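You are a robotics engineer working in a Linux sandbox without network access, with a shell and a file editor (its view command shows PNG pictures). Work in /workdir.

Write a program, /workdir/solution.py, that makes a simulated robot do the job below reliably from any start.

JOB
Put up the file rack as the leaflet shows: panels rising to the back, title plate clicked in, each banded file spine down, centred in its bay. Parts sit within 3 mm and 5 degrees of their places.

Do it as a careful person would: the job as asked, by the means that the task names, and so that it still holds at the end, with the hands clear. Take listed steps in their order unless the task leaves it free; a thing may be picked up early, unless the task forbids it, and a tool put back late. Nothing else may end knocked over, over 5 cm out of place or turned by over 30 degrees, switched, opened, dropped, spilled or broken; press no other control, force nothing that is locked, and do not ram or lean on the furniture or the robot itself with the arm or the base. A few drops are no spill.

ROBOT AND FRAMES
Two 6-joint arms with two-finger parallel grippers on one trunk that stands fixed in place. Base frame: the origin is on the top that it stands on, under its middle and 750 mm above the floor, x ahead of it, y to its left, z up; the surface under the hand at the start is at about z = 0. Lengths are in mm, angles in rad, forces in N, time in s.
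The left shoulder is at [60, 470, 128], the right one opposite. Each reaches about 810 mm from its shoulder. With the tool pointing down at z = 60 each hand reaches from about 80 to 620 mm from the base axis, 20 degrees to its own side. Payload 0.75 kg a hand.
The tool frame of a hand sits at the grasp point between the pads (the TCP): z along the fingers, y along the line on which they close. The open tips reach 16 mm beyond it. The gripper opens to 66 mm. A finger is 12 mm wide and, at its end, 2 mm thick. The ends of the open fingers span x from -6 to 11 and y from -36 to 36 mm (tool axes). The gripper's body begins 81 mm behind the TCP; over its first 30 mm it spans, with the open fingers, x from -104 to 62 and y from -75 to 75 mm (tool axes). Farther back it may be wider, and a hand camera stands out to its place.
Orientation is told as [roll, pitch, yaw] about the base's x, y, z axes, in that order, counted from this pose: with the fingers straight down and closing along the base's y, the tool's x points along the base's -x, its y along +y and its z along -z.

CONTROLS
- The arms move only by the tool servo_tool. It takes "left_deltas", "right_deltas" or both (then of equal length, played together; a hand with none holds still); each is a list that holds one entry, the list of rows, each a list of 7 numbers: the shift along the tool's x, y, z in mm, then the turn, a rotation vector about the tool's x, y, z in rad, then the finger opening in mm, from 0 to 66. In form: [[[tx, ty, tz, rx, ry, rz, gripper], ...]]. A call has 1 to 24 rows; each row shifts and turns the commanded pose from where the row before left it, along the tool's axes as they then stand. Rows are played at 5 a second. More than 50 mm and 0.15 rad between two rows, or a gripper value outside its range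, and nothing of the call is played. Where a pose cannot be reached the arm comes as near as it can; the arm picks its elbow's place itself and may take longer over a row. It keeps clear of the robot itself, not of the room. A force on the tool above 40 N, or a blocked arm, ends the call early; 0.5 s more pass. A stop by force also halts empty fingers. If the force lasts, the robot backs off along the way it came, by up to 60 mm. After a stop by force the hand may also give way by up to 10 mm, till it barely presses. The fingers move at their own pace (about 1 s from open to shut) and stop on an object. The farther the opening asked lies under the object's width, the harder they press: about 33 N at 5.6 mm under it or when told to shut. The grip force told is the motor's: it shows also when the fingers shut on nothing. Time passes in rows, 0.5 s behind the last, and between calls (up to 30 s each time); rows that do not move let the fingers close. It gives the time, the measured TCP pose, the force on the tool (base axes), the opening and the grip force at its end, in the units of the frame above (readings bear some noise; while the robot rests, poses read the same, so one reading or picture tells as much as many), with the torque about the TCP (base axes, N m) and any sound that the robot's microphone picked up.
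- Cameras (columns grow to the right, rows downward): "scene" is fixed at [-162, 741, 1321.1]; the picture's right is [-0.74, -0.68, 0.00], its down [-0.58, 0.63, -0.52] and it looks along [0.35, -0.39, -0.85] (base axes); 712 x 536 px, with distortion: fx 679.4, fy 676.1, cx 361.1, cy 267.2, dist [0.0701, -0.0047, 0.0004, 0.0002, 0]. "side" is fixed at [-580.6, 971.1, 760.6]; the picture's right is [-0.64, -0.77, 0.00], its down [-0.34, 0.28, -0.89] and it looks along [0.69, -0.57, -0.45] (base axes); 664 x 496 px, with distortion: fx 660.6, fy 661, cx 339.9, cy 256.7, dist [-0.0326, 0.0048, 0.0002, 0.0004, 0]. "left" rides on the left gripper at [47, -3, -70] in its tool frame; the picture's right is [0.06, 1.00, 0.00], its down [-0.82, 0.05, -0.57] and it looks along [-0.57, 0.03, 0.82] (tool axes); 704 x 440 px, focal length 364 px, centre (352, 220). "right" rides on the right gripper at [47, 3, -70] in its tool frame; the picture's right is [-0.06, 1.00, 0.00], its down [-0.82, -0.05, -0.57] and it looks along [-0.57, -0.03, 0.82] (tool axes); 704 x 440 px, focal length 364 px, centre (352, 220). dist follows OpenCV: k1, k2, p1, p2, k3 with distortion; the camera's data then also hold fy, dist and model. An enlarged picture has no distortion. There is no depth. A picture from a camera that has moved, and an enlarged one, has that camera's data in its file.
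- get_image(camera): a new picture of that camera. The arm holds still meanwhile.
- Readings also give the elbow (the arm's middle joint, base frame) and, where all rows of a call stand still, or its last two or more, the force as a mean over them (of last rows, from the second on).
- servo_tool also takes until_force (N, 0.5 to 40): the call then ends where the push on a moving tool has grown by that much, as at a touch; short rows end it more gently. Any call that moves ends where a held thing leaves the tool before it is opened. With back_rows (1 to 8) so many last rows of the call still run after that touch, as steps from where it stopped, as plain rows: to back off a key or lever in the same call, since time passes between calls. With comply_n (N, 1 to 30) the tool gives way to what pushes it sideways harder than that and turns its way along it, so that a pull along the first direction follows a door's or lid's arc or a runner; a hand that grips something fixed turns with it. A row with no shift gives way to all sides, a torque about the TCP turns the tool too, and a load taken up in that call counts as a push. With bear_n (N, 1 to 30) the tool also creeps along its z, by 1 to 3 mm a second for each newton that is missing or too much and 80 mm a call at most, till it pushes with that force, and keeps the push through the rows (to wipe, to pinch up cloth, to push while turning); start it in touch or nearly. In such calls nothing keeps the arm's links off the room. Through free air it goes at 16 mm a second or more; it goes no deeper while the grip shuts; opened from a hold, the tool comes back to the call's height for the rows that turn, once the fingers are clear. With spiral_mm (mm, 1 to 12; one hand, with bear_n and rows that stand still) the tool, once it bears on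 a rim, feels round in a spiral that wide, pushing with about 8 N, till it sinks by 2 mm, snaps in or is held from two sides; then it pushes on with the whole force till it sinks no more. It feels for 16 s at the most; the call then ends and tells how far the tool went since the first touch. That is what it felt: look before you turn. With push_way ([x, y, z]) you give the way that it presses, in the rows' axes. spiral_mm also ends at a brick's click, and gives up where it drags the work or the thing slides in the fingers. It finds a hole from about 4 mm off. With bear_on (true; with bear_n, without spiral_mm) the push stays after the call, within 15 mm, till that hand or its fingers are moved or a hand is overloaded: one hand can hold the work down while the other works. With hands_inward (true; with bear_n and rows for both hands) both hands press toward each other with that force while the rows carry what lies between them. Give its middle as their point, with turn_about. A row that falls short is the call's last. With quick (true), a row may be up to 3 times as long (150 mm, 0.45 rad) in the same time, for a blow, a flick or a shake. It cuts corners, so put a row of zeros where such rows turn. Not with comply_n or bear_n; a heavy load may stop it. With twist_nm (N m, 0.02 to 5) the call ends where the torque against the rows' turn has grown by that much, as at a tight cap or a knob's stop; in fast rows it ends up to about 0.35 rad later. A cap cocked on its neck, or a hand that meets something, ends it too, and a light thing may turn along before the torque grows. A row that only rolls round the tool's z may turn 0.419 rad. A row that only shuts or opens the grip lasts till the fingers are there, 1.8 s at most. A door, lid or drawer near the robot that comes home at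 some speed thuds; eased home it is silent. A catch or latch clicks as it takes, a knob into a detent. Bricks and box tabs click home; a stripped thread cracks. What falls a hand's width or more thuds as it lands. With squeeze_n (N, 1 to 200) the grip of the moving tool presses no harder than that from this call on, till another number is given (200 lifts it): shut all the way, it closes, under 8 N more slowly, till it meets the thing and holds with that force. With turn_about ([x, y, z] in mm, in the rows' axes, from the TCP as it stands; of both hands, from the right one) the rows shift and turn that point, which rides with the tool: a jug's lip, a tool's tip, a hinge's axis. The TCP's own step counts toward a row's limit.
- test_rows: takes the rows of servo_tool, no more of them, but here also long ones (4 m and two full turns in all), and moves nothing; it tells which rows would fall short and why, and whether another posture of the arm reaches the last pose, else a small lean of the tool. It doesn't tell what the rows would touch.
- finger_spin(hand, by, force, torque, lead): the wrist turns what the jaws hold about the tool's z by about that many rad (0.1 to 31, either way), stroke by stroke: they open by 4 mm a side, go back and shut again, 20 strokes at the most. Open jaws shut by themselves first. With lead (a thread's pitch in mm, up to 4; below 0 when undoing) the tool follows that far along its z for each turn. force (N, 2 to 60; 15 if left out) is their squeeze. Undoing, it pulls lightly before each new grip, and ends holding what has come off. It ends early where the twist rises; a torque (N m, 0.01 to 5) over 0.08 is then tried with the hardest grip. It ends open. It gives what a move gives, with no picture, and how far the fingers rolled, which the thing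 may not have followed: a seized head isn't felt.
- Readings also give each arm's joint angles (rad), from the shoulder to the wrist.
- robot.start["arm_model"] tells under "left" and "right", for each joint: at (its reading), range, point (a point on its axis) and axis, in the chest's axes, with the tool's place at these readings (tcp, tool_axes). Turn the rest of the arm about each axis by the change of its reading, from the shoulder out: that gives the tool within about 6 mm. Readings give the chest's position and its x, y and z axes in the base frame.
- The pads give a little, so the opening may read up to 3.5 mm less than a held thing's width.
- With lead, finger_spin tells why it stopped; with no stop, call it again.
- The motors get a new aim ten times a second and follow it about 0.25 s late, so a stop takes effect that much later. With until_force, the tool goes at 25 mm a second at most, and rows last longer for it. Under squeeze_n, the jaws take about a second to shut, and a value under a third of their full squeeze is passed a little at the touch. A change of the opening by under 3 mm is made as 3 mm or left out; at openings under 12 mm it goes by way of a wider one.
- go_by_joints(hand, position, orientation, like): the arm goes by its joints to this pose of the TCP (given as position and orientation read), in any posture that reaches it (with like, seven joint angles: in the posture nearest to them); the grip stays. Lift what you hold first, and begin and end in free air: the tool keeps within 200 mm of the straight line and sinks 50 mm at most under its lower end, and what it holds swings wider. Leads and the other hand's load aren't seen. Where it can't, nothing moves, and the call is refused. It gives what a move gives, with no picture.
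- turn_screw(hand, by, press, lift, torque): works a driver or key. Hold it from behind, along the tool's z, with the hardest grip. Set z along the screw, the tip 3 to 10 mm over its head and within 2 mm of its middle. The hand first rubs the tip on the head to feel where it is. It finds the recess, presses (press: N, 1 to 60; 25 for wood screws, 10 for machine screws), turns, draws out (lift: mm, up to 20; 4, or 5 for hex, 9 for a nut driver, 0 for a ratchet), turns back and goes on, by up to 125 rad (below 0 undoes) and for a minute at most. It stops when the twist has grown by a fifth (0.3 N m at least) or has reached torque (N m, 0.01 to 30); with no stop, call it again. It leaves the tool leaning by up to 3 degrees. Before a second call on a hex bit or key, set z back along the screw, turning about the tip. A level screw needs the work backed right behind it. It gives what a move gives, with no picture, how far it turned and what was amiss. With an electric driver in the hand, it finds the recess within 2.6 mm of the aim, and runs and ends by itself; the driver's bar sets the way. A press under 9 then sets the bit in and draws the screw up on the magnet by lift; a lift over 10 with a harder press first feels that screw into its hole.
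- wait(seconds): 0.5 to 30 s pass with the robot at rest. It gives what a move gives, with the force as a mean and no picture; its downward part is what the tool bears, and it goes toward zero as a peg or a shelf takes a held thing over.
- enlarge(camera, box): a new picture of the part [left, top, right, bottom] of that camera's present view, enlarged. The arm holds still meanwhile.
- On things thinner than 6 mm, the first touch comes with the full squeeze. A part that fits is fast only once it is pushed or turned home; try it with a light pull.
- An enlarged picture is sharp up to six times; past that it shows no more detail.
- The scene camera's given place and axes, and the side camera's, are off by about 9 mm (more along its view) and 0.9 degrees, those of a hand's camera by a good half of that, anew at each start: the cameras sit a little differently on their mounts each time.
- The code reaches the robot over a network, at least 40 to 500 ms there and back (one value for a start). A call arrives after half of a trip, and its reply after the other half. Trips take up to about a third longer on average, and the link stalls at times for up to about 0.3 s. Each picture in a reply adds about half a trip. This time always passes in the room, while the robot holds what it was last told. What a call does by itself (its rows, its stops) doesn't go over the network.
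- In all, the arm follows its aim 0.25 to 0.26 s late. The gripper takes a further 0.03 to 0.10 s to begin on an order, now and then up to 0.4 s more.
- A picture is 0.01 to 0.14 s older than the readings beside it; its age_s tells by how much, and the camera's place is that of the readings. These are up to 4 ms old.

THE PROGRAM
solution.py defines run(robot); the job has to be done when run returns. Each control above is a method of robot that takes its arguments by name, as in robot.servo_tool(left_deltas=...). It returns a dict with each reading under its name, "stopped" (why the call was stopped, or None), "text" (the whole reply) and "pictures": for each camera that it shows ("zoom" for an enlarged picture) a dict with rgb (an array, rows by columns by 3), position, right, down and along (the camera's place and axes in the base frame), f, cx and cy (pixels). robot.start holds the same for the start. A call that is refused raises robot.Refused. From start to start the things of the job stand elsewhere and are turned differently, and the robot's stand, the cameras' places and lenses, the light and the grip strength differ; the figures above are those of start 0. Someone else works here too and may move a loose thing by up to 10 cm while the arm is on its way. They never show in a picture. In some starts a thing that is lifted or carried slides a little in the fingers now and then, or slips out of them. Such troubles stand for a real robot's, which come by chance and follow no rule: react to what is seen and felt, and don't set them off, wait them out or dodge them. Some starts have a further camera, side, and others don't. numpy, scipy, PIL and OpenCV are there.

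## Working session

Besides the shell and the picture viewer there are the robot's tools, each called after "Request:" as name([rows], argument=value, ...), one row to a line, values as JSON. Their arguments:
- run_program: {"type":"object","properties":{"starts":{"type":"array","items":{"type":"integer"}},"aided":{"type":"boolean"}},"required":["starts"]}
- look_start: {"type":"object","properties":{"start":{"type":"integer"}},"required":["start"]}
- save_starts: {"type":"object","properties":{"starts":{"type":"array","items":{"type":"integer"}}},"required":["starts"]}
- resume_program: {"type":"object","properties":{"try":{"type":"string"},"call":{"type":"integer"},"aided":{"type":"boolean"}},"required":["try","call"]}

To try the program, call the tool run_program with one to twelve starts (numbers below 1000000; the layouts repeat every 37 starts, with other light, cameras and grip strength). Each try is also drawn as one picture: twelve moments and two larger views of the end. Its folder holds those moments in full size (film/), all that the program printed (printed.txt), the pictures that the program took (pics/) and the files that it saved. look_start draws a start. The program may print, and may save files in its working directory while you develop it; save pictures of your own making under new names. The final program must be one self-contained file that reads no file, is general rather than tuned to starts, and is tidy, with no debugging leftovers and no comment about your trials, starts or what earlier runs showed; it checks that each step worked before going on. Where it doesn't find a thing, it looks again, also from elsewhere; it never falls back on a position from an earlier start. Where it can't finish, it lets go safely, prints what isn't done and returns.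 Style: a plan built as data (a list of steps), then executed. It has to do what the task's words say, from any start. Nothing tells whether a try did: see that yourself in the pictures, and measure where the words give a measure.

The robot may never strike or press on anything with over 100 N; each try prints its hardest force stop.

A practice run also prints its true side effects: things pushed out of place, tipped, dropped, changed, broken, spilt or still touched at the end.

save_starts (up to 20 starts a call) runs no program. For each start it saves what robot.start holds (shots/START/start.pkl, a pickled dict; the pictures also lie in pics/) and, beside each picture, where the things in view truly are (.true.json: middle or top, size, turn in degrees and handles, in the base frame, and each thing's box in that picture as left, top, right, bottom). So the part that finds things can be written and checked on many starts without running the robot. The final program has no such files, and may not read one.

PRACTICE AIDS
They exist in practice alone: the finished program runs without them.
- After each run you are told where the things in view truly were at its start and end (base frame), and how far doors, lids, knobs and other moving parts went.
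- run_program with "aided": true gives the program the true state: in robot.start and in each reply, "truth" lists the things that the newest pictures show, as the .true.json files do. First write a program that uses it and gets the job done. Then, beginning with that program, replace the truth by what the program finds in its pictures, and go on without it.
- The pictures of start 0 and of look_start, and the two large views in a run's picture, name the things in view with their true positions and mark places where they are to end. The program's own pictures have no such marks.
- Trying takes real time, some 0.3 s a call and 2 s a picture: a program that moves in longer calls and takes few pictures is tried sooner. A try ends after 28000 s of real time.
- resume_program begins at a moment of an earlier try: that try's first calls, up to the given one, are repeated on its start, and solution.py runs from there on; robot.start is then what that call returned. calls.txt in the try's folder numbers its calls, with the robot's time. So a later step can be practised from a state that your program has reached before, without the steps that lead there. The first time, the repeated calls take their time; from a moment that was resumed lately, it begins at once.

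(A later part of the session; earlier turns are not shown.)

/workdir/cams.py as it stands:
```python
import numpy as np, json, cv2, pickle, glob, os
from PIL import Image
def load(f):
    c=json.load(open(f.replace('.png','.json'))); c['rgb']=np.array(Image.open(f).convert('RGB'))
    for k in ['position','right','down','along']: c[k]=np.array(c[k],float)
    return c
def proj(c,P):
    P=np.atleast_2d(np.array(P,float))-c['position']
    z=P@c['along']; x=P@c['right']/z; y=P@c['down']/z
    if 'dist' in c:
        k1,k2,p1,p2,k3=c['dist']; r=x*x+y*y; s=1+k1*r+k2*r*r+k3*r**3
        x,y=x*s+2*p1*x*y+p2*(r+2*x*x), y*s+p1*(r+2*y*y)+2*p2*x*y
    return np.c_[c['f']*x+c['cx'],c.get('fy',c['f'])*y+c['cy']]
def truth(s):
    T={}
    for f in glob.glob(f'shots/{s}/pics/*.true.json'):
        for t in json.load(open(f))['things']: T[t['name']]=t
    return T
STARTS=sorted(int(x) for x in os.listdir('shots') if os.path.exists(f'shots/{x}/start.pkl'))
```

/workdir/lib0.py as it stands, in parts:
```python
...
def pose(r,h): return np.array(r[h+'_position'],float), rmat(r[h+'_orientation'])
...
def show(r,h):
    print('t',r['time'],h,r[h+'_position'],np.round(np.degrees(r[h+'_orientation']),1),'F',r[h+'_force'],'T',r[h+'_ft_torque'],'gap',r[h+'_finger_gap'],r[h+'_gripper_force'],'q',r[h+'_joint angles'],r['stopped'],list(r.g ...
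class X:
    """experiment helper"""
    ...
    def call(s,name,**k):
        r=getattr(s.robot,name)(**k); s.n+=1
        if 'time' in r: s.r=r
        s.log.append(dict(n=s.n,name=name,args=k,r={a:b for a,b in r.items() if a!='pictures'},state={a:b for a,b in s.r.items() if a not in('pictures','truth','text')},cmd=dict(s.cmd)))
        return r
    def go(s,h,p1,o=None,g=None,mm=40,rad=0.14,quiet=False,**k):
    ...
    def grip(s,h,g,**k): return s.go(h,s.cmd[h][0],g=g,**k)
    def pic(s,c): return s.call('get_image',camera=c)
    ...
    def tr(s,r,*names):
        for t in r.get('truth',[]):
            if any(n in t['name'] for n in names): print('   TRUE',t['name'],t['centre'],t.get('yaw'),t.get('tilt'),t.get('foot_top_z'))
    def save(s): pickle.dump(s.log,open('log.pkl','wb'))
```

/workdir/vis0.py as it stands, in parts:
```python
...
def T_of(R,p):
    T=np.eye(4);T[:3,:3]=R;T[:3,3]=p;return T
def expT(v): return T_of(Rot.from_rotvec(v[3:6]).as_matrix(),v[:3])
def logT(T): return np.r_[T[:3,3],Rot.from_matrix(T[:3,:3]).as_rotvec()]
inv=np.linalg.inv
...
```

```bash
cd /workdir; cat > kin0.py <<'E'
from vis0 import *
J=[0,1,3,4,5,6]
class Kin:
    def __init__(s,start,h):
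        m=start['arm_model'][h]; ch=np.array([0,0,128.])
        s.at=np.array(m['at'])[J]; s.pt=np.array(m['point'])[J]+ch; s.ax=np.array(m['axis'])[J]; s.ax/=np.linalg.norm(s.ax,axis=1)[:,None]
        U,_,V=np.linalg.svd(np.array(m['tool_axes']).T); s.T0=T_of(U@V,np.array(m['tcp'])+ch); s.rng=np.array(m['range'])[J]
    def chain(s,q):
        T=np.eye(4); A=[];P=[];Ts=[]
        for i in range(6):
            A.append(T[:3,:3]@s.ax[i]); P.append(T[:3,:3]@s.pt[i]+T[:3,3])
            R=Rot.from_rotvec(s.ax[i]*(q[i]-s.at[i])).as_matrix(); T=T@T_of(R,s.pt[i]-R@s.pt[i]); Ts.append(T)
        return T@s.T0,np.array(A),np.array(P)
    def fk(s,q): return s.chain(q)[0]
def qof(r,h): return np.array(r[h+'_joint angles'])[J]
def Tof(r,h): p,R=pose(r,h); return T_of(R,p)
E
cat > t.py <<'E'
from kin0 import *
np.set_printoptions(precision=2,suppress=True,linewidth=200)
D=pickle.load(open('d2.pkl','rb')); st=pickle.load(open('shots/2/start.pkl','rb')); K=Kin(st,'left')
log=pickle.load(open('runs/005_start2/log.pkl','rb'))
for h in ('left','right'):
    k=Kin(st,h); T,A,P=k.chain(np.zeros(6)); print(h,T,A,P,sep='\n')
D=[d for i,d in enumerate(D) if i!=7]
for T,l,Tc in D[:3]:
    r=l['state']; e=logT(inv(K.fk(qof(r,'left')))@Tof(r,'left')); print(e[:3],np.degrees(e[3:]),(inv(Tof(r,'left'))@Tc)[:3].ravel().round(4).tolist())
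def tors(q):
    T,A,P=K.chain(q); 
    pts=[(P[1]+P[2])/2,(P[2]+P[4])/2,(P[4]+T[:3,3])/2]; m=[1,.8,.9]; fr=[1,3,5]
    return np.array([sum(mm*A[i]@np.cross(p-P[i],[0,0,-9.81e-3]) for p,mm,f in zip(pts,m,fr) if i<=f) for i in range(6)])
dirs=[]
for T,l,Tc in D:
    prev=[x for x in log if x['n']<l['n'] and x['name']=='servo_tool']
    q=qof(l['state'],'left'); q0=qof(prev[-2]['state'],'left'); dirs.append(np.clip((q-q0)/.01,-1,1))
for mode in ['mount','off','sag','sign','dir','all']:
    def f(v):
        o=[]
        for (T,l,Tc),d in zip(D,dirs):
            r=l['state']; q=qof(r,'left'); t=tors(q)
            dq=v[6:12]*(mode!='mount')+v[12:18]*t*(mode in('sag','all'))+v[18:24]*np.tanh(t/.05)*(mode in('sign','all'))+v[24:30]*d*(mode in('dir','all'))
            Tt=K.fk(q+dq)@inv(K.fk(q))@Tc@expT(v[:6]); e=logT(inv(Tt)@T); o.append(np.r_[e[:3],e[3:]*200])
        return np.r_[np.ravel(o),v[6:]*3]
    r=least_squares(f,np.zeros(30)); res=r.fun[:-24].reshape(-1,6)
    print(mode,res.std(0)/[1,1,1,3.49,3.49,3.49],'\n mount',r.x[:3],np.degrees(r.x[3:6]),'\n',np.degrees(r.x[6:].reshape(4,6)))
print(res)
E
python3 t.py
```

```text
left
[[  1.     0.    -0.   119.55]
 [ -0.     1.    -0.   470.01]
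 [  0.     0.     1.   927.68]
 [  0.     0.     0.     1.  ]]
[[ 0.  0. -1.]
 [ 0.  1.  0.]
 [ 0.  1.  0.]
 [-0. -0. -1.]
 [ 0.  1. -0.]
 [ 0.  0. -1.]]
[[ 60.   470.    80.  ]
 [ 60.   470.   128.  ]
 [119.63 469.97 428.04]
 [119.6  469.96 628.01]
 [119.68 470.05 727.97]
 [119.67 469.97 832.67]]
right
[[   1.     -0.     -0.    119.5 ]
 [   0.      1.      0.   -470.04]
 [   0.     -0.      1.    927.72]
 [   0.      0.      0.      1.  ]]
[[ 0.  0.  1.]
 [ 0.  1.  0.]
 [ 0.  1.  0.]
 [-0.  0.  1.]
 [-0.  1. -0.]
 [-0.  0.  1.]]
[[  60.   -470.     80.  ]
 [  60.   -470.    128.  ]
 [ 119.58 -469.97  428.01]
 [ 119.54 -470.    627.99]
 [ 119.58 -469.97  728.01]
 [ 119.6  -469.96  832.72]]
[0.29 0.06 0.09] [-0.08  0.03  0.02] [0.0566, -0.8172, -0.5736, 46.4473, 0.9984, 0.0458, 0.0332, -3.6203, -0.0009, -0.5745, 0.8185, -70.9241]
[-0.1   0.03  0.17] [ 0.01 -0.04  0.03] [0.0589, -0.8176, -0.5728, 46.212, 0.9983, 0.0483, 0.0336, -2.4274, 0.0002, -0.5738, 0.819, -70.5318]
[-0.24  0.03 -0.11] [ 0.06  0.06 -0.05] [0.0589, -0.8148, -0.5767, 46.8812, 0.9983, 0.0475, 0.0348, -2.4103, -0.0009, -0.5778, 0.8162, -69.202]
mount [1.37 1.59 0.8  1.05 0.77 0.35] 
 mount [5.8  4.75 6.86] [-0.   -0.42 -0.76] 
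 [[0. 0. 0. 0. 0. 0.]
 [0. 0. 0. 0. 0. 0.]
 [0. 0. 0. 0. 0. 0.]
 [0. 0. 0. 0. 0. 0.]]
off [0.54 0.86 0.41 0.18 0.09 0.08] 
 mount [12.16  7.24  7.03] [-0.17 -5.43  7.52] 
 [[-0.31 -0.53  0.93  1.29 -1.15  9.11]
 [ 0.    0.    0.    0.    0.    0.  ]
 [ 0.    0.    0.    0.    0.    0.  ]
 [ 0.    0.    0.    0.    0.    0.  ]]
sag [0.53 0.86 0.42 0.17 0.09 0.08] 
 mount [12.18  7.2   7.07] [-0.16 -5.44  7.54] 
 [[-0.31 -0.51  0.83  1.3  -1.14  9.13]
 [-0.   -0.    0.03  0.1   0.08  0.05]
 [ 0.    0.    0.    0.    0.    0.  ]
 [ 0.    0.    0.    0.    0.    0.  ]]
sign [0.53 0.86 0.42 0.17 0.09 0.08] 
 mount [12.22  7.19  7.12] [-0.16 -5.48  7.6 ] 
 [[-0.31 -0.27  0.46  1.3  -1.13  9.21]
 [ 0.    0.   -0.    0.   -0.    0.  ]
 [ 0.   -0.27  0.46  0.03  0.02  0.77]
 [ 0.    0.    0.    0.    0.    0.  ]]
dir [0.52 0.85 0.4  0.18 0.09 0.08] 
 mount [12.36  7.34  6.98] [-0.17 -5.61  7.77] 
 [[-0.31 -0.53  0.95  1.29 -1.17  9.42]
 [-0.   -0.   -0.   -0.   -0.   -0.  ]
 [-0.   -0.    0.    0.   -0.    0.  ]
 [ 0.   -0.01 -0.01  0.01  0.01  0.03]]
all [0.52 0.86 0.4  0.17 0.09 0.09] 
 mount [12.45  7.32  7.05] [-0.17 -5.68  7.88] 
 [[-0.31 -0.26  0.54  1.31 -1.16  9.56]
 [-0.   -0.   -0.04 -0.23 -0.11 -0.  ]
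 [-0.   -0.26  0.54  0.09  0.04 -0.06]
 [ 0.   -0.01 -0.02  0.04  0.01  0.03]]
[[-0.3   1.47 -0.59  0.88  0.21  0.39]
 [-0.13  0.52 -0.09  0.56  0.26  0.27]
 [-0.5  -0.63  0.06 -0.45  0.05  0.24]
 [-0.57 -1.06 -0.17 -0.71  0.12  0.59]
 [-0.05  0.21  0.34  0.25  0.04  0.13]
 [ 0.72 -1.41  0.3  -1.33 -0.66 -0.36]
 [-0.71 -1.06 -0.   -0.53  0.65 -0.08]
 [ 0.49 -0.78  0.59 -0.44  0.1   0.1 ]
 [ 0.02  1.79 -0.33  1.15  0.09 -0.21]
 [-0.33  0.16 -0.87  0.21 -0.01 -0.31]
 [-0.99  0.12 -0.25  0.09  0.4   0.32]
 [ 0.78 -0.32  0.17  0.23 -0.04  0.06]
 [ 0.3  -0.12 -0.31 -0.12 -0.23 -0.12]
 [ 0.46  0.06  0.3  -0.07 -0.49 -0.44]
 [ 0.28  0.77  0.71  0.35 -0.2  -0.31]
 [ 0.52  0.28  0.14 -0.07 -0.28 -0.27]]
```

```bash
cd /workdir; cat lib0.py > solution.py; cat >> solution.py <<'E'
def run(robot):
    x=X(robot); H='right'; L='left'
    # start 18: files along x, orange at (338,-191)
    x.go(L,[250,100,300],[0,0,-60]); x.pic(L)
    x.go(H,[250,-43,330],[0,0,0]); x.pic(H)
    x.go(H,[200,-270,360],[0,0,0]); x.pic(H)
    x.go(H,[150,-270,300],[0,-25,0]); x.pic(H)
    x.go(L,[330,30,220],[0,-35,-90]); x.pic(L)
    for off,th,dep in [(0,0,30),(0,35,20),(60,35,25),(100,40,25),(150,60,30)]:
        d=np.array([np.sin(np.radians(th)),0,-np.cos(np.radians(th))]); P=np.array([338-off,-191,243-dep])
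        print('----',off,th,dep)
        x.go(H,P-d*70+[0,0,20],[0,-th,0],g=45); x.go(H,P,mm=20); x.tr(x.pic(H),'orange')
        x.grip(H,0); x.go(H,P+[0,0,-3]); x.go(H,P+[0,0,30],mm=10); r=x.call('wait',seconds=1); show(r,H); x.tr(x.pic(H),'orange')
        x.go(H,P+[0,0,90],mm=20); r=x.call('wait',seconds=3); show(r,H);  x.tr(x.pic(L),'orange')
        x.go(H,P+[0,0,50],mm=20); r=x.call('wait',seconds=1); show(r,H);  x.tr(x.pic(H),'orange')
        x.go(H,P,mm=10); x.grip(H,45); x.go(H,P-d*70+[0,0,20]);x.go(H,P-d*70+[0,0,60]); x.go(H,P-d*70+[0,0,20]);x.tr(x.pic(H),'orange')
    x.go(L,[320,200,200],[0,0,-90],g=0); x.go(L,[320,160,14],mm=20)
    for y in (135,130,125,120,115,110,100):
        x.go(L,[320,y,14],mm=5); 
    x.go(L,[320,160,14]); x.go(L,[320,160,200]); x.tr(x.pic('scene'),'base')
    x.save()
E
```

```text
(no output)
```

Request:
run_program(starts=[18], aided=true)

```text
start 18: the program ran to its end; ended at 141 s after 122 calls; force stops 1, the hardest at 46 N; side effects: none; picture: runs/006_start18/film.png
truly, at the start (base frame, mm): slotted rack base middle [320.0, 10.0, 14.0], turned -90.0 degrees; lowest rack panel middle [345.0, 286.0, 50.0], turned -90.0 degrees; low rack panel middle [345.0, 418.0, 60.0], turned -90.0 degrees; medium rack panel middle [345.0, 242.0, 70.0], turned -90.0 degrees; tall rack panel middle [345.0, 374.0, 80.0], turned -90.0 degrees; tallest rack panel middle [345.0, 336.0, 90.0], turned -90.0 degrees; blue banded file middle [338.0, -299.0, 126.0], turned -90.0 degrees; orange banded file middle [338.0, -191.0, 126.0], turned -90.0 degrees; purple banded file middle [338.0, -353.0, 126.0], turned -90.0 degrees; yellow banded file middle [338.0, -245.0, 126.0], turned -90.0 degrees;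 title plate middle [220.0, 330.0, 25.0], turned -90.0 degrees; panel holder middle [315.0, 330.0, 10.0], turned -90.0 degrees; file rack leaflet middle [554.0, 280.0, 133.0], turned -90.0 degrees; folder stand middle [338.0, -272.0, 25.0], turned -90.0 degrees; document envelope middle [694.0, -34.0, 186.0], turned -88.0 degrees; document envelope middle [718.0, -33.0, 181.0], turned -88.0 degrees
truly, at the end (base frame, mm): slotted rack base middle [324.0, -15.0, 14.0], turned -91.0 degrees; lowest rack panel middle [345.0, 286.0, 50.0], turned -90.0 degrees; low rack panel middle [345.0, 418.0, 60.0], turned -90.0 degrees; medium rack panel middle [345.0, 242.0, 70.0], turned -90.0 degrees; tall rack panel middle [345.0, 374.0, 80.0], turned -90.0 degrees; tallest rack panel middle [345.0, 336.0, 90.0], turned -90.0 degrees; blue banded file middle [338.0, -300.0, 126.0], turned -90.0 degrees; orange banded file middle [335.0, -175.0, 115.0], turned -91.0 degrees; purple banded file middle [338.0, -354.0, 126.0], turned -90.0 degrees; yellow banded file middle [338.0, -246.0, 126.0], turned -90.0 degrees; title plate middle [220.0, 330.0, 25.0], turned -90.0 degrees; panel holder middle [315.0, 330.0, 10.0], turned -90.0 degrees; file rack leaflet middle [554.0, 280.0, 133.0], turned -90.0 degrees; folder stand middle [338.0, -273.0, 25.0], turned -90.0 degrees; stationery drawer middle [64.0, 250.0, -113.0], slid to 0.0 (shut 0.0, open 270.0); document envelope middle [694.0, -34.0, 186.0], turned -88.0 degrees
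truly, parts that move: stationery drawer slides from 0 (shut) to 270 (open) mm: 0 at the start, 0 to 0 on the way, 0 at the end
p 0.0 25.9 q [0.871, 0.33, 0.0, 1.831, 0.0, 0.962, -0.702] None []
     ['stops so far: 1, the hardest at 46 N']
#113 cmd [320. 135.  14.] [  0.   0. -90.] t 132.4 left [320.1, 138.2, 20.9] [  0.4  -0.2 -90. ] F [-4.6, 9.2, 1.6] T [-0.16, -0.06, 0.02] gap 0.0 25.5 q [0.908, 0.386, 0.0, 1.758, -0.003, 0.991, -0.663] None []
     ['stops so far: 1, the hardest at 46 N']
#114 cmd [320. 130.  14.] [  0.   0. -90.] t 133.3 left [321.6, 136.1, 21.7] [  0.4   0.1 -89.7] F [-6.1, 13.0, 3.7] T [-0.2, -0.17, 0.03] gap 0.0 25.5 q [0.909, 0.394, 0.0, 1.74, -0.009, 1.004, -0.653] None []
     ['stops so far: 1, the hardest at 46 N']
#115 cmd [320. 125.  14.] [  0.   0. -90.] t 134.1 left [323.7, 131.5, 22.3] [  0.6   0.1 -89.6] F [-4.9, 13.4, 5.0] T [-0.24, -0.15, 0.07] gap 0.0 26.2 q [0.913, 0.407, 0.0, 1.721, -0.01, 1.012, -0.646] None []
     ['stops so far: 1, the hardest at 46 N']
#116 cmd [320. 120.  14.] [  0.   0. -90.] t 135.0 left [324.6, 128.2, 23.1] [  0.6   0.2 -89.5] F [-4.8, 15.5, 5.3] T [-0.29, -0.14, 0.06] gap 0.0 25.6 q [0.918, 0.415, 0.0, 1.703, -0.014, 1.021, -0.639] None []
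     ['stops so far: 1, the hardest at 46 N']
#117 cmd [320. 115.  14.] [  0.   0. -90.] t 135.8 left [325.1, 124.3, 23.1] [  0.6   0.4 -89.4] F [-6.5, 18.2, 7.2] T [-0.27, -0.2, 0.06] gap 0.0 25.5 q [0.923, 0.426, 0.0, 1.684, -0.016, 1.031, -0.63] None []
     ['stops so far: 1, the hardest at 46 N']
#118 cmd [320. 110.  14.] [  0.   0. -90.] t 136.7 left [325.7, 121.2, 23.5] [  0.5   0.7 -89.3] F [-7.6, 21.6, 9.0] T [-0.38, -0.23, 0.07] gap 0.0 25.5 q [0.927, 0.435, 0.0, 1.665, -0.017, 1.045, -0.625] None []
     ['stops so far: 1, the hardest at 46 N']
#119 cmd [320. 100.  14.] [  0.   0. -90.] t 137.8 left [327.8, 112.0, 24.3] [  0.8   0.7 -89.2] F [-4.4, 17.4, 7.8] T [-0.19, -0.05, 0.04] gap 0.0 26.6 q [0.937, 0.457, 0.0, 1.623, -0.021, 1.063, -0.609] None []
     ['stops so far: 1, the hardest at 46 N']
#120 cmd [320. 160.  14.] [  0.   0. -90.] t 138.8 left [319.4, 153.5, 16.5] [  0.   -0.2 -90.2] F [4.6, -7.6, 2.0] T [0.24, 0.09, 0.03] gap 0.0 25.9 q [0.883, 0.363, 0.0, 1.813, 0.002, 0.963, -0.693] None []
     ['stops so far: 1, the hardest at 46 N']
#121 cmd [320. 160. 200.] [  0.   0. -90.] t 140.5 left [319.2, 160.1, 190.3] [ -0.8   1.  -90. ] F [0.2, 0.6, -4.6] T [-0.12, -0.04, 0.01] gap 0.0 25.8 q [0.874, 0.169, 0.0, 1.48, -0.002, 1.515, -0.696] None []
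     ['stops so far: 1, the hardest at 46 N']
   TRUE slotted rack base [324.0, -15.0, 14.0] -91.0 0 [0.0, 28.0]
```

```bash
cd /workdir; grep -v "stops so far" runs/006_start18/printed.txt | sed 's/ q \[.*\] \(None\|[a-zA-Z]\)/ \1/; s/ None \[\]//' | cut -c1-190 | head -112
```

```text
#1 cmd [250. 100. 300.] [  0.   0. -60.] t 2.2 left [248.7, 102.2, 300.8] [  0.4   0.  -59.3] F [-4.2, 8.5, -5.9] T [-0.11, -0.07, 0.01] gap 66.0 0.1
#3 cmd [250. -43. 330.] [0. 0. 0.] t 3.5 right [267.1, -45.0, 298.3] [-1.7  0.6 -1.6] F [-0.9, -6.9, -13.7] T [-0.4, 0.42, -0.21] gap 66.0 0.0
     ['right hand out of reach, approached as far as the arm can: row 2 (row 2: joint 5 at its end (1 is at the shoulder); short by 23.0 mm and 0.0 rad)']
#5 cmd [ 200. -270.  360.] [0. 0. 0.] t 5.7 right [214.0, -268.3, 338.0] [ 0.3  0.  -0.1] F [3.1, 4.3, 4.5] T [0.12, -0.12, -0.01] gap 66.0 0.1
#7 cmd [ 150. -270.  300.] [  0. -25.   0.] t 7.4 right [160.1, -271.6, 278.8] [ -0.3 -24.8  -0.1] F [-0.6, 5.4, 3.0] T [-0.16, 0.06, -0.03] gap 66.0 0.1
#9 cmd [330.  30. 220.] [ -0. -35. -90.] t 9.5 left [328.1, 30.8, 227.2] [  0.8 -34.9 -90.6] F [0.7, -1.1, 2.8] T [0.14, 0.03, -0.05] gap 66.0 0.1
---- 0 0 30
#11 cmd [ 338. -191.  303.] [0. 0. 0.] t 11.6 right [345.5, -196.0, 285.2] [ 0.7 -0.3  0.1] F [-4.8, -4.8, -4.1] T [0.03, -0.11, -0.04] gap 45.1 0.1
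#12 cmd [ 338. -191.  213.] [0. 0. 0.] t 13.2 right [350.5, -192.2, 209.9] [ 1.9 -1.8  0.7] F [6.4, 5.0, 22.9] T [-1.12, -0.02, 0.15] gap 44.4 0.1
   TRUE orange banded file [338.0, -191.0, 126.0] -90.0 0 [8.0, 243.0]
#14 cmd [ 338. -191.  213.] [0. 0. 0.] t 14.8 right [349.4, -194.1, 207.8] [ 1.4 -1.6  1.1] F [2.1, -1.0, 21.5] T [-0.7, 0.44, 0.36] gap 19.3 33.2
#15 cmd [ 338. -191.  210.] [0. 0. 0.] t 15.7 right [349.4, -194.4, 207.8] [ 1.4 -1.7  1.1] F [4.3, -0.1, 26.2] T [-0.97, 0.84, 0.4] gap 19.3 32.8
#16 cmd [ 338. -191.  243.] [0. 0. 0.] t 17.1 right [346.9, -195.8, 219.3] [-0.3  0.3  1.5] F [-6.7, -6.2, -9.5] T [-0.23, -0.21, 0.48] gap 18.6 33.3
t 18.8 right [347.0, -195.7, 219.8] [-0.3  0.3  1.5] F [-6.4, -6.0, -9.4] T [-0.34, -0.12, 0.4] gap 18.6 32.4
   TRUE orange banded file [335.0, -192.0, 137.0] -90.0 1 [18.0, 256.0]
#19 cmd [ 338. -191.  303.] [0. 0. 0.] t 20.3 right [347.2, -193.9, 280.7] [0.2 0.1 0.1] F [-6.7, -5.0, -9.7] T [0.04, -0.15, 0.0] gap 17.7 32.9
t 23.9 right [347.5, -193.6, 281.3] [0.2 0.1 0.1] F [-4.4, -4.4, -8.5] T [0.0, -0.15, 0.03] gap 17.7 33.3
   TRUE orange banded file [341.0, -188.0, 197.0] -96.0 5 [66.0, 328.0]
#22 cmd [ 338. -191.  263.] [0. 0. 0.] t 25.2 right [351.9, -195.0, 251.2] [ 0.8 -0.9 -0.2] F [9.5, 2.4, 16.3] T [-0.32, 0.47, 0.07] gap 17.7 33.2
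t 26.9 right [351.9, -195.2, 251.2] [ 0.9 -1.  -0.2] F [7.1, 1.2, 15.9] T [-0.31, 0.39, 0.05] gap 17.7 32.8
   TRUE orange banded file [340.0, -188.0, 168.0] -96.0 3 [50.0, 286.0]
#25 cmd [ 338. -191.  213.] [0. 0. 0.] t 28.5 right [349.9, -196.8, 247.7] [ 3.1 -3.2 -0.2] F [-5.5, -4.1, -8.2] T [0.11, -0.13, 0.04] gap 17.9 32.8 stopped in row 4 (right hand): the force 
#26 cmd [ 338. -191.  213.] [0. 0. 0.] t 29.8 right [350.6, -196.8, 249.0] [ 3.1 -3.4 -0.6] F [-2.4, -2.6, -3.5] T [0.08, -0.03, -0.01] gap 44.9 0.5
#27 cmd [ 338. -191.  303.] [0. 0. 0.] t 31.1 right [343.7, -203.1, 340.8] [ 3.5 -3.9 -0.6] F [-5.5, -4.8, -6.2] T [0.04, -0.11, -0.01] gap 44.9 0.2
#28 cmd [ 338. -191.  343.] [0. 0. 0.] t 31.9 right [341.0, -205.3, 382.0] [ 3.6 -4.  -0.6] F [-5.5, -5.6, -8.2] T [0.07, -0.1, -0.01] gap 44.9 0.0
#29 cmd [ 338. -191.  303.] [0. 0. 0.] t 32.8 right [349.7, -197.4, 333.1] [ 2.3 -2.6 -0.6] F [6.6, 7.0, 6.1] T [-0.09, 0.08, 0.01] gap 44.9 0.1
   TRUE orange banded file [339.0, -205.0, 165.0] -94.0 14 [46.0, 284.0]
---- 0 35 20
#31 cmd [ 297.8 -191.   300.3] [  0. -35.   0.] t 34.7 right [306.7, -197.5, 330.0] [  3.4 -37.8  -2.8] F [3.4, 5.8, 4.8] T [-0.1, 0.12, -0.08] gap 44.9 0.0
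#32 cmd [ 338. -191.  223.] [  0. -35.   0.] t 36.4 right [345.0, -192.8, 278.0] [  7.  -39.7  -3.5] F [-4.9, 6.2, 15.2] T [-0.64, 0.58, -0.4] gap 43.7 0.0
   TRUE orange banded file [339.0, -212.0, 163.0] -90.0 17 [48.0, 279.0]
#34 cmd [ 338. -191.  223.] [  0. -35.   0.] t 38.0 right [349.7, -197.9, 266.6] [  5.2 -39.   -3.5] F [0.0, -0.6, 1.9] T [-0.02, 0.08, -0.03] gap 0.0 23.4
#35 cmd [ 338. -191.  220.] [  0. -35.   0.] t 38.9 right [350.0, -197.8, 263.7] [  5.1 -38.9  -3.5] F [-1.4, -0.4, 2.6] T [-0.1, 0.16, -0.14] gap 0.0 23.9
#36 cmd [ 338. -191.  253.] [  0. -35.   0.] t 40.3 right [348.6, -200.1, 287.0] [  3.9 -38.6  -2.9] F [0.2, -3.0, -4.0] T [0.1, -0.1, 0.08] gap 0.0 23.6
t 42.0 right [348.6, -200.1, 287.4] [  4.  -38.6  -3. ] F [-1.0, -2.0, -3.7] T [0.13, -0.12, 0.06] gap 0.0 24.0
   TRUE orange banded file [339.0, -211.0, 164.0] -90.0 16 [48.0, 279.0]
#39 cmd [ 338. -191.  313.] [  0. -35.   0.] t 43.5 right [343.3, -204.5, 349.9] [  4.6 -38.9  -3.3] F [-1.5, -3.2, -4.4] T [0.1, -0.09, 0.03] gap 0.0 23.2
t 47.1 right [343.1, -204.0, 350.9] [  4.7 -38.9  -3.3] F [-1.1, -3.0, -2.6] T [0.08, -0.13, 0.02] gap 0.0 23.8
   TRUE orange banded file [339.0, -211.0, 164.0] -90.0 16 [48.0, 279.0]
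#42 cmd [ 338. -191.  273.] [  0. -35.   0.] t 48.4 right [345.4, -198.5, 311.9] [  4.2 -38.5  -2.8] F [2.3, 3.6, 3.8] T [-0.13, 0.13, -0.08] gap 0.0 23.9
t 50.1 right [345.9, -198.8, 310.7] [  4.2 -38.5  -2.7] F [0.6, 1.6, 2.3] T [-0.08, 0.14, -0.09] gap 0.0 24.4
   TRUE orange banded file [339.0, -211.0, 164.0] -90.0 16 [48.0, 279.0]
#45 cmd [ 338. -191.  223.] [  0. -35.   0.] t 52.0 right [348.8, -197.3, 265.7] [  5.  -38.8  -3.2] F [0.4, 1.2, 3.3] T [-0.12, 0.14, -0.08] gap 0.0 24.2
#46 cmd [ 338. -191.  223.] [  0. -35.   0.] t 53.4 right [347.3, -192.0, 264.8] [  6.2 -39.   -3.5] F [0.0, 7.8, 1.6] T [-0.27, 0.1, -0.34] gap 43.9 0.1
#47 cmd [ 297.8 -191.   300.3] [  0. -35.   0.] t 54.7 right [307.3, -198.2, 324.6] [  3.2 -38.   -2.5] F [0.6, 1.7, -2.3] T [0.13, 0.0, 0.05] gap 45.5 0.1
#48 cmd [ 297.8 -191.   340.3] [  0. -35.   0.] t 55.6 right [302.5, -204.6, 373.8] [  4.7 -38.8  -3.5] F [-0.5, -4.7, -4.7] T [0.09, -0.08, 0.06] gap 45.5 0.1
#49 cmd [ 297.8 -191.   300.3] [  0. -35.   0.] t 56.4 right [304.5, -197.2, 332.1] [  3.5 -38.1  -2.5] F [2.2, 6.8, 2.8] T [-0.12, 0.12, -0.05] gap 45.5 0.1
   TRUE orange banded file [334.0, -183.0, 108.0] -90.0 27 [-1.0, 217.0]
---- 60 35 25
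#51 cmd [ 237.8 -191.   295.3] [  0. -35.   0.] t 57.7 right [245.9, -195.7, 323.5] [  3.9 -38.5  -2.7] F [2.1, 5.8, 2.7] T [0.16, 0.03, 0.11] gap 45.5 0.1
#52 cmd [ 278. -191.  218.] [  0. -35.   0.] t 59.4 right [288.4, -196.4, 258.3] [  5.4 -38.8  -3.7] F [-0.5, 0.8, 2.6] T [-0.12, 0.08, -0.07] gap 45.5 0.0
   TRUE orange banded file [334.0, -183.0, 108.0] -90.0 27 [-1.0, 217.0]
#54 cmd [ 278. -191.  218.] [  0. -35.   0.] t 61.1 right [289.4, -196.1, 255.9] [  5.  -38.9  -3.4] F [-0.2, 0.3, 2.0] T [0.0, 0.08, 0.02] gap 0.0 26.0
#55 cmd [ 278. -191.  215.] [  0. -35.   0.] t 62.0 right [289.8, -196.0, 254.5] [  5.  -38.9  -3.4] F [-0.2, 0.4, 3.2] T [-0.14, 0.11, -0.13] gap 0.0 25.8
#56 cmd [ 278. -191.  248.] [  0. -35.   0.] t 63.5 right [289.3, -198.6, 277.6] [  3.5 -38.8  -2.7] F [0.8, -2.4, -3.9] T [0.12, -0.14, 0.08] gap 0.0 25.8
t 65.1 right [289.3, -198.2, 278.0] [  3.6 -38.8  -2.7] F [-0.1, -1.2, -3.4] T [0.17, -0.11, 0.09] gap 0.0 25.7
   TRUE orange banded file [334.0, -183.0, 108.0] -90.0 27 [-1.0, 217.0]
#59 cmd [ 278. -191.  308.] [  0. -35.   0.] t 66.7 right [285.2, -202.7, 339.1] [  3.9 -38.9  -2.9] F [-0.2, -2.3, -4.2] T [0.13, -0.11, 0.06] gap 0.0 26.0
t 70.3 right [284.9, -202.6, 340.8] [  4.1 -38.9  -3.1] F [0.4, -3.1, -3.2] T [0.12, -0.1, 0.05] gap 0.0 25.9
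   TRUE orange banded file [334.0, -183.0, 108.0] -90.0 27 [-1.0, 217.0]
#62 cmd [ 278. -191.  268.] [  0. -35.   0.] t 71.6 right [286.3, -197.6, 302.3] [  3.8 -38.6  -2.6] F [0.6, 4.0, 2.6] T [-0.11, 0.13, -0.09] gap 0.0 26.2
t 73.3 right [286.6, -197.7, 301.5] [  3.7 -38.6  -2.5] F [0.5, 3.7, 2.9] T [-0.13, 0.11, -0.08] gap 0.0 25.5
   TRUE orange banded file [334.0, -183.0, 108.0] -90.0 27 [-1.0, 217.0]
#65 cmd [ 278. -191.  218.] [  0. -35.   0.] t 75.2 right [289.1, -196.3, 256.6] [  4.9 -38.7  -3.3] F [-0.4, 1.0, 3.6] T [-0.1, 0.09, -0.09] gap 0.0 25.7
#66 cmd [ 278. -191.  218.] [  0. -35.   0.] t 76.6 right [289.4, -195.8, 255.3] [  5.  -38.7  -3.3] F [0.8, 1.5, 2.1] T [-0.05, 0.08, -0.05] gap 44.6 0.1
#67 cmd [ 237.8 -191.   295.3] [  0. -35.   0.] t 77.9 right [245.9, -197.4, 317.6] [  2.8 -38.4  -2.1] F [0.8, 1.0, -3.3] T [0.14, 0.04, 0.09] gap 44.6 0.0
#68 cmd [ 237.8 -191.   335.3] [  0. -35.   0.] t 78.7 right [241.9, -203.4, 363.6] [  4.2 -38.7  -3. ] F [0.7, -2.9, -4.4] T [0.09, 0.02, 0.12] gap 44.6 0.1
#69 cmd [ 237.8 -191.   295.3] [  0. -35.   0.] t 79.6 right [244.0, -196.6, 325.4] [  3.3 -38.7  -2.2] F [0.8, 4.6, 2.7] T [-0.18, 0.03, -0.11] gap 44.6 0.1
   TRUE orange banded file [334.0, -183.0, 108.0] -90.0 27 [-1.0, 217.0]
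---- 100 40 25
#71 cmd [ 193.  -191.   291.6] [  0. -40.   0.] t 81.0 right [200.1, -194.7, 316.9] [  3.9 -43.6  -2.8] F [1.2, 6.5, 2.9] T [0.1, 0.02, 0.12] gap 44.6 0.1
#72 cmd [ 238. -191.  218.] [  0. -40.   0.] t 82.7 right [248.4, -196.1, 254.8] [  5.9 -43.8  -4.3] F [-0.3, 0.2, 3.0] T [-0.11, 0.07, -0.12] gap 44.6 0.1
   TRUE orange banded file [334.0, -183.0, 108.0] -90.0 27 [-1.0, 217.0]
#74 cmd [ 238. -191.  218.] [  0. -40.   0.] t 84.3 right [249.3, -195.8, 253.3] [  5.5 -43.9  -4.1] F [-0.8, -0.4, 0.9] T [-0.07, 0.05, -0.04] gap 0.0 26.0
#75 cmd [ 238. -191.  215.] [  0. -40.   0.] t 85.2 right [249.7, -195.5, 251.6] [  5.6 -43.9  -4.1] F [-1.8, -0.1, 3.2] T [-0.12, 0.09, -0.15] gap 0.0 25.8
#76 cmd [ 238. -191.  248.] [  0. -40.   0.] t 86.7 right [249.3, -197.2, 273.9] [  3.6 -44.   -2.9] F [1.1, -1.6, -3.3] T [0.12, -0.11, 0.12] gap 0.0 25.8
t 88.3 right [248.9, -197.1, 274.7] [  3.7 -44.   -3. ] F [0.7, -1.0, -3.1] T [0.13, -0.06, 0.11] gap 0.0 26.0
   TRUE orange banded file [334.0, -183.0, 108.0] -90.0 27 [-1.0, 217.0]
#79 cmd [ 238. -191.  308.] [  0. -40.   0.] t 89.8 right [245.1, -199.5, 334.0] [  3.6 -44.1  -2.9] F [0.9, -1.5, -2.7] T [0.14, -0.1, 0.11] gap 0.0 25.5
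t 93.5 right [244.2, -199.5, 336.1] [  3.9 -43.9  -3.1] F [0.9, 0.0, -3.1] T [0.12, -0.06, 0.09] gap 0.0 25.8
   TRUE orange banded file [334.0, -183.0, 108.0] -90.0 27 [-1.0, 217.0]
#82 cmd [ 238. -191.  268.] [  0. -40.   0.] t 94.7 right [245.7, -196.2, 299.2] [  3.9 -43.6  -3. ] F [-0.2, 3.7, 3.0] T [-0.11, 0.08, -0.09] gap 0.0 25.7
t 96.4 right [245.9, -196.5, 297.7] [  3.8 -43.6  -2.9] F [-0.5, 4.4, 2.7] T [-0.11, 0.08, -0.11] gap 0.0 25.6
   TRUE orange banded file [334.0, -183.0, 108.0] -90.0 27 [-1.0, 217.0]
#85 cmd [ 238. -191.  218.] [  0. -40.   0.] t 98.3 right [249.4, -196.6, 253.8] [  5.3 -43.7  -4. ] F [-0.7, 1.1, 3.5] T [-0.15, 0.05, -0.12] gap 0.0 25.7
#86 cmd [ 238. -191.  218.] [  0. -40.   0.] t 99.8 right [249.4, -196.2, 253.2] [  5.5 -43.8  -4.1] F [-0.3, -0.4, 1.5] T [0.06, 0.08, 0.02] gap 45.5 0.0
#87 cmd [ 193.  -191.   291.6] [  0. -40.   0.] t 101.0 right [201.4, -197.7, 311.9] [  2.8 -43.9  -2.4] F [0.3, 1.6, -2.6] T [0.13, 0.04, 0.09] gap 45.5 0.1
#88 cmd [ 193.  -191.   331.6] [  0. -40.   0.] t 101.9 right [198.2, -202.1, 355.4] [  4.  -43.9  -3.1] F [0.9, -1.7, -4.0] T [0.11, 0.03, 0.11] gap 45.5 0.1
#89 cmd [ 193.  -191.   291.6] [  0. -40.   0.] t 102.8 right [199.9, -197.2, 319.6] [  3.4 -44.2  -2.7] F [-0.8, 4.5, 2.9] T [-0.09, -0.07, -0.12] gap 45.5 0.0
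   TRUE orange banded file [334.0, -183.0, 108.0] -90.0 27 [-1.0, 217.0]
---- 150 60 30
#91 cmd [ 127.4 -191.   268. ] [  0. -60.   0.] t 104.2 right [138.5, -198.5, 294.1] [  9.2 -62.9  -8.6] F [0.1, 0.6, 2.5] T [0.03, 0.1, 0.13] gap 45.5 0.1
#92 cmd [ 188. -191.  213.] [  0. -60.   0.] t 105.9 right [199.9, -195.5, 244.5] [  9.  -63.3  -8.5] F [-1.4, 1.3, 2.7] T [-0.1, 0.01, -0.18] gap 45.3 0.1
   TRUE orange banded file [334.0, -183.0, 108.0] -90.0 27 [-1.0, 217.0]
#94 cmd [ 188. -191.  213.] [  0. -60.   0.] t 107.6 right [201.4, -195.6, 243.4] [  8.9 -63.4  -8.5] F [-0.1, -0.7, 2.0] T [-0.06, 0.06, -0.03] gap 0.0 26.0
#95 cmd [ 188. -191.  210.] [  0. -60.   0.] t 108.5 right [201.1, -195.7, 241.5] [  8.9 -63.5  -8.6] F [-1.1, -0.2, 3.0] T [-0.09, -0.01, -0.21] gap 0.0 25.4
#96 cmd [ 188. -191.  243.] [  0. -60.   0.] t 109.9 right [199.7, -195.1, 264.3] [  4.9 -64.1  -4.8] F [1.2, 1.8, -3.6] T [0.07, 0.02, 0.15] gap 0.0 26.4
t 111.7 right [199.8, -195.2, 264.8] [  5.1 -64.1  -5.1] F [0.2, 1.7, -2.9] T [0.08, 0.04, 0.14] gap 0.0 25.8
   TRUE orange banded file [334.0, -183.0, 108.0] -90.0 27 [-1.0, 217.0]
#99 cmd [ 188. -191.  303.] [  0. -60.   0.] t 113.2 right [194.5, -198.7, 323.0] [  4.7 -63.9  -4.7] F [1.0, 0.9, -2.9] T [0.08, 0.09, 0.15] gap 0.0 25.6
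t 116.8 right [194.5, -198.8, 324.7] [  5.2 -63.9  -5.1] F [1.2, 1.8, -2.5] T [0.09, 0.1, 0.11] gap 0.0 25.7
   TRUE orange banded file [334.0, -183.0, 108.0] -90.0 27 [-1.0, 217.0]
#102 cmd [ 188. -191.  263.] [  0. -60.   0.] t 118.1 right [196.9, -199.4, 296.4] [  8.9 -63.8  -8.4] F [-1.0, 0.6, 2.3] T [-0.07, -0.14, -0.15] gap 0.0 25.7
t 119.8 right [197.0, -199.6, 295.1] [  8.7 -63.8  -8.2] F [-1.3, -0.1, 1.9] T [-0.13, -0.09, -0.15] gap 0.0 25.2
   TRUE orange banded file [334.0, -183.0, 108.0] -90.0 27 [-1.0, 217.0]
#105 cmd [ 188. -191.  213.] [  0. -60.   0.] t 121.7 right [200.7, -195.9, 245.4] [  8.9 -63.5  -8.5] F [-1.8, 0.2, 2.8] T [-0.11, -0.04, -0.14] gap 0.0 25.8
#106 cmd [ 188. -191.  213.] [  0. -60.   0.] t 123.2 right [201.1, -195.3, 242.6] [  8.9 -63.8  -8.2] F [-0.9, 2.3, 2.9] T [-0.07, -0.02, -0.14] gap 45.5 0.1
#107 cmd [ 127.4 -191.   268. ] [  0. -60.   0.] t 124.5 right [138.1, -199.5, 289.8] [  8.2 -64.1  -7.5] F [2.5, -3.5, -3.2] T [0.06, -0.02, 0.13] gap 45.5 0.0
#108 cmd [ 127.4 -191.   308. ] [  0. -60.   0.] t 125.3 right [133.0, -198.0, 324.0] [  5.6 -64.3  -5.1] F [1.1, 1.0, -3.0] T [0.07, 0.11, 0.14] gap 45.5 0.0
#109 cmd [ 127.4 -191.   268. ] [  0. -60.   0.] t 126.2 right [136.2, -198.3, 296.4] [  8.9 -63.9  -8.1] F [-1.5, 0.5, 2.6] T [-0.04, -0.08, -0.15] gap 45.5 0.2
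   TRUE orange banded file [334.0, -183.0, 108.0] -90.0 27 [-1.0, 217.0]
#111 cmd [320. 200. 200.] [  0.   0. -90.] t 128.1 left [320.2, 195.4, 200.3] [ -0.4  -0.1 -89.7] F [5.2, -5.9, 1.6] T [-0.13, -0.04, 0.0] gap 0.0 25.9
```

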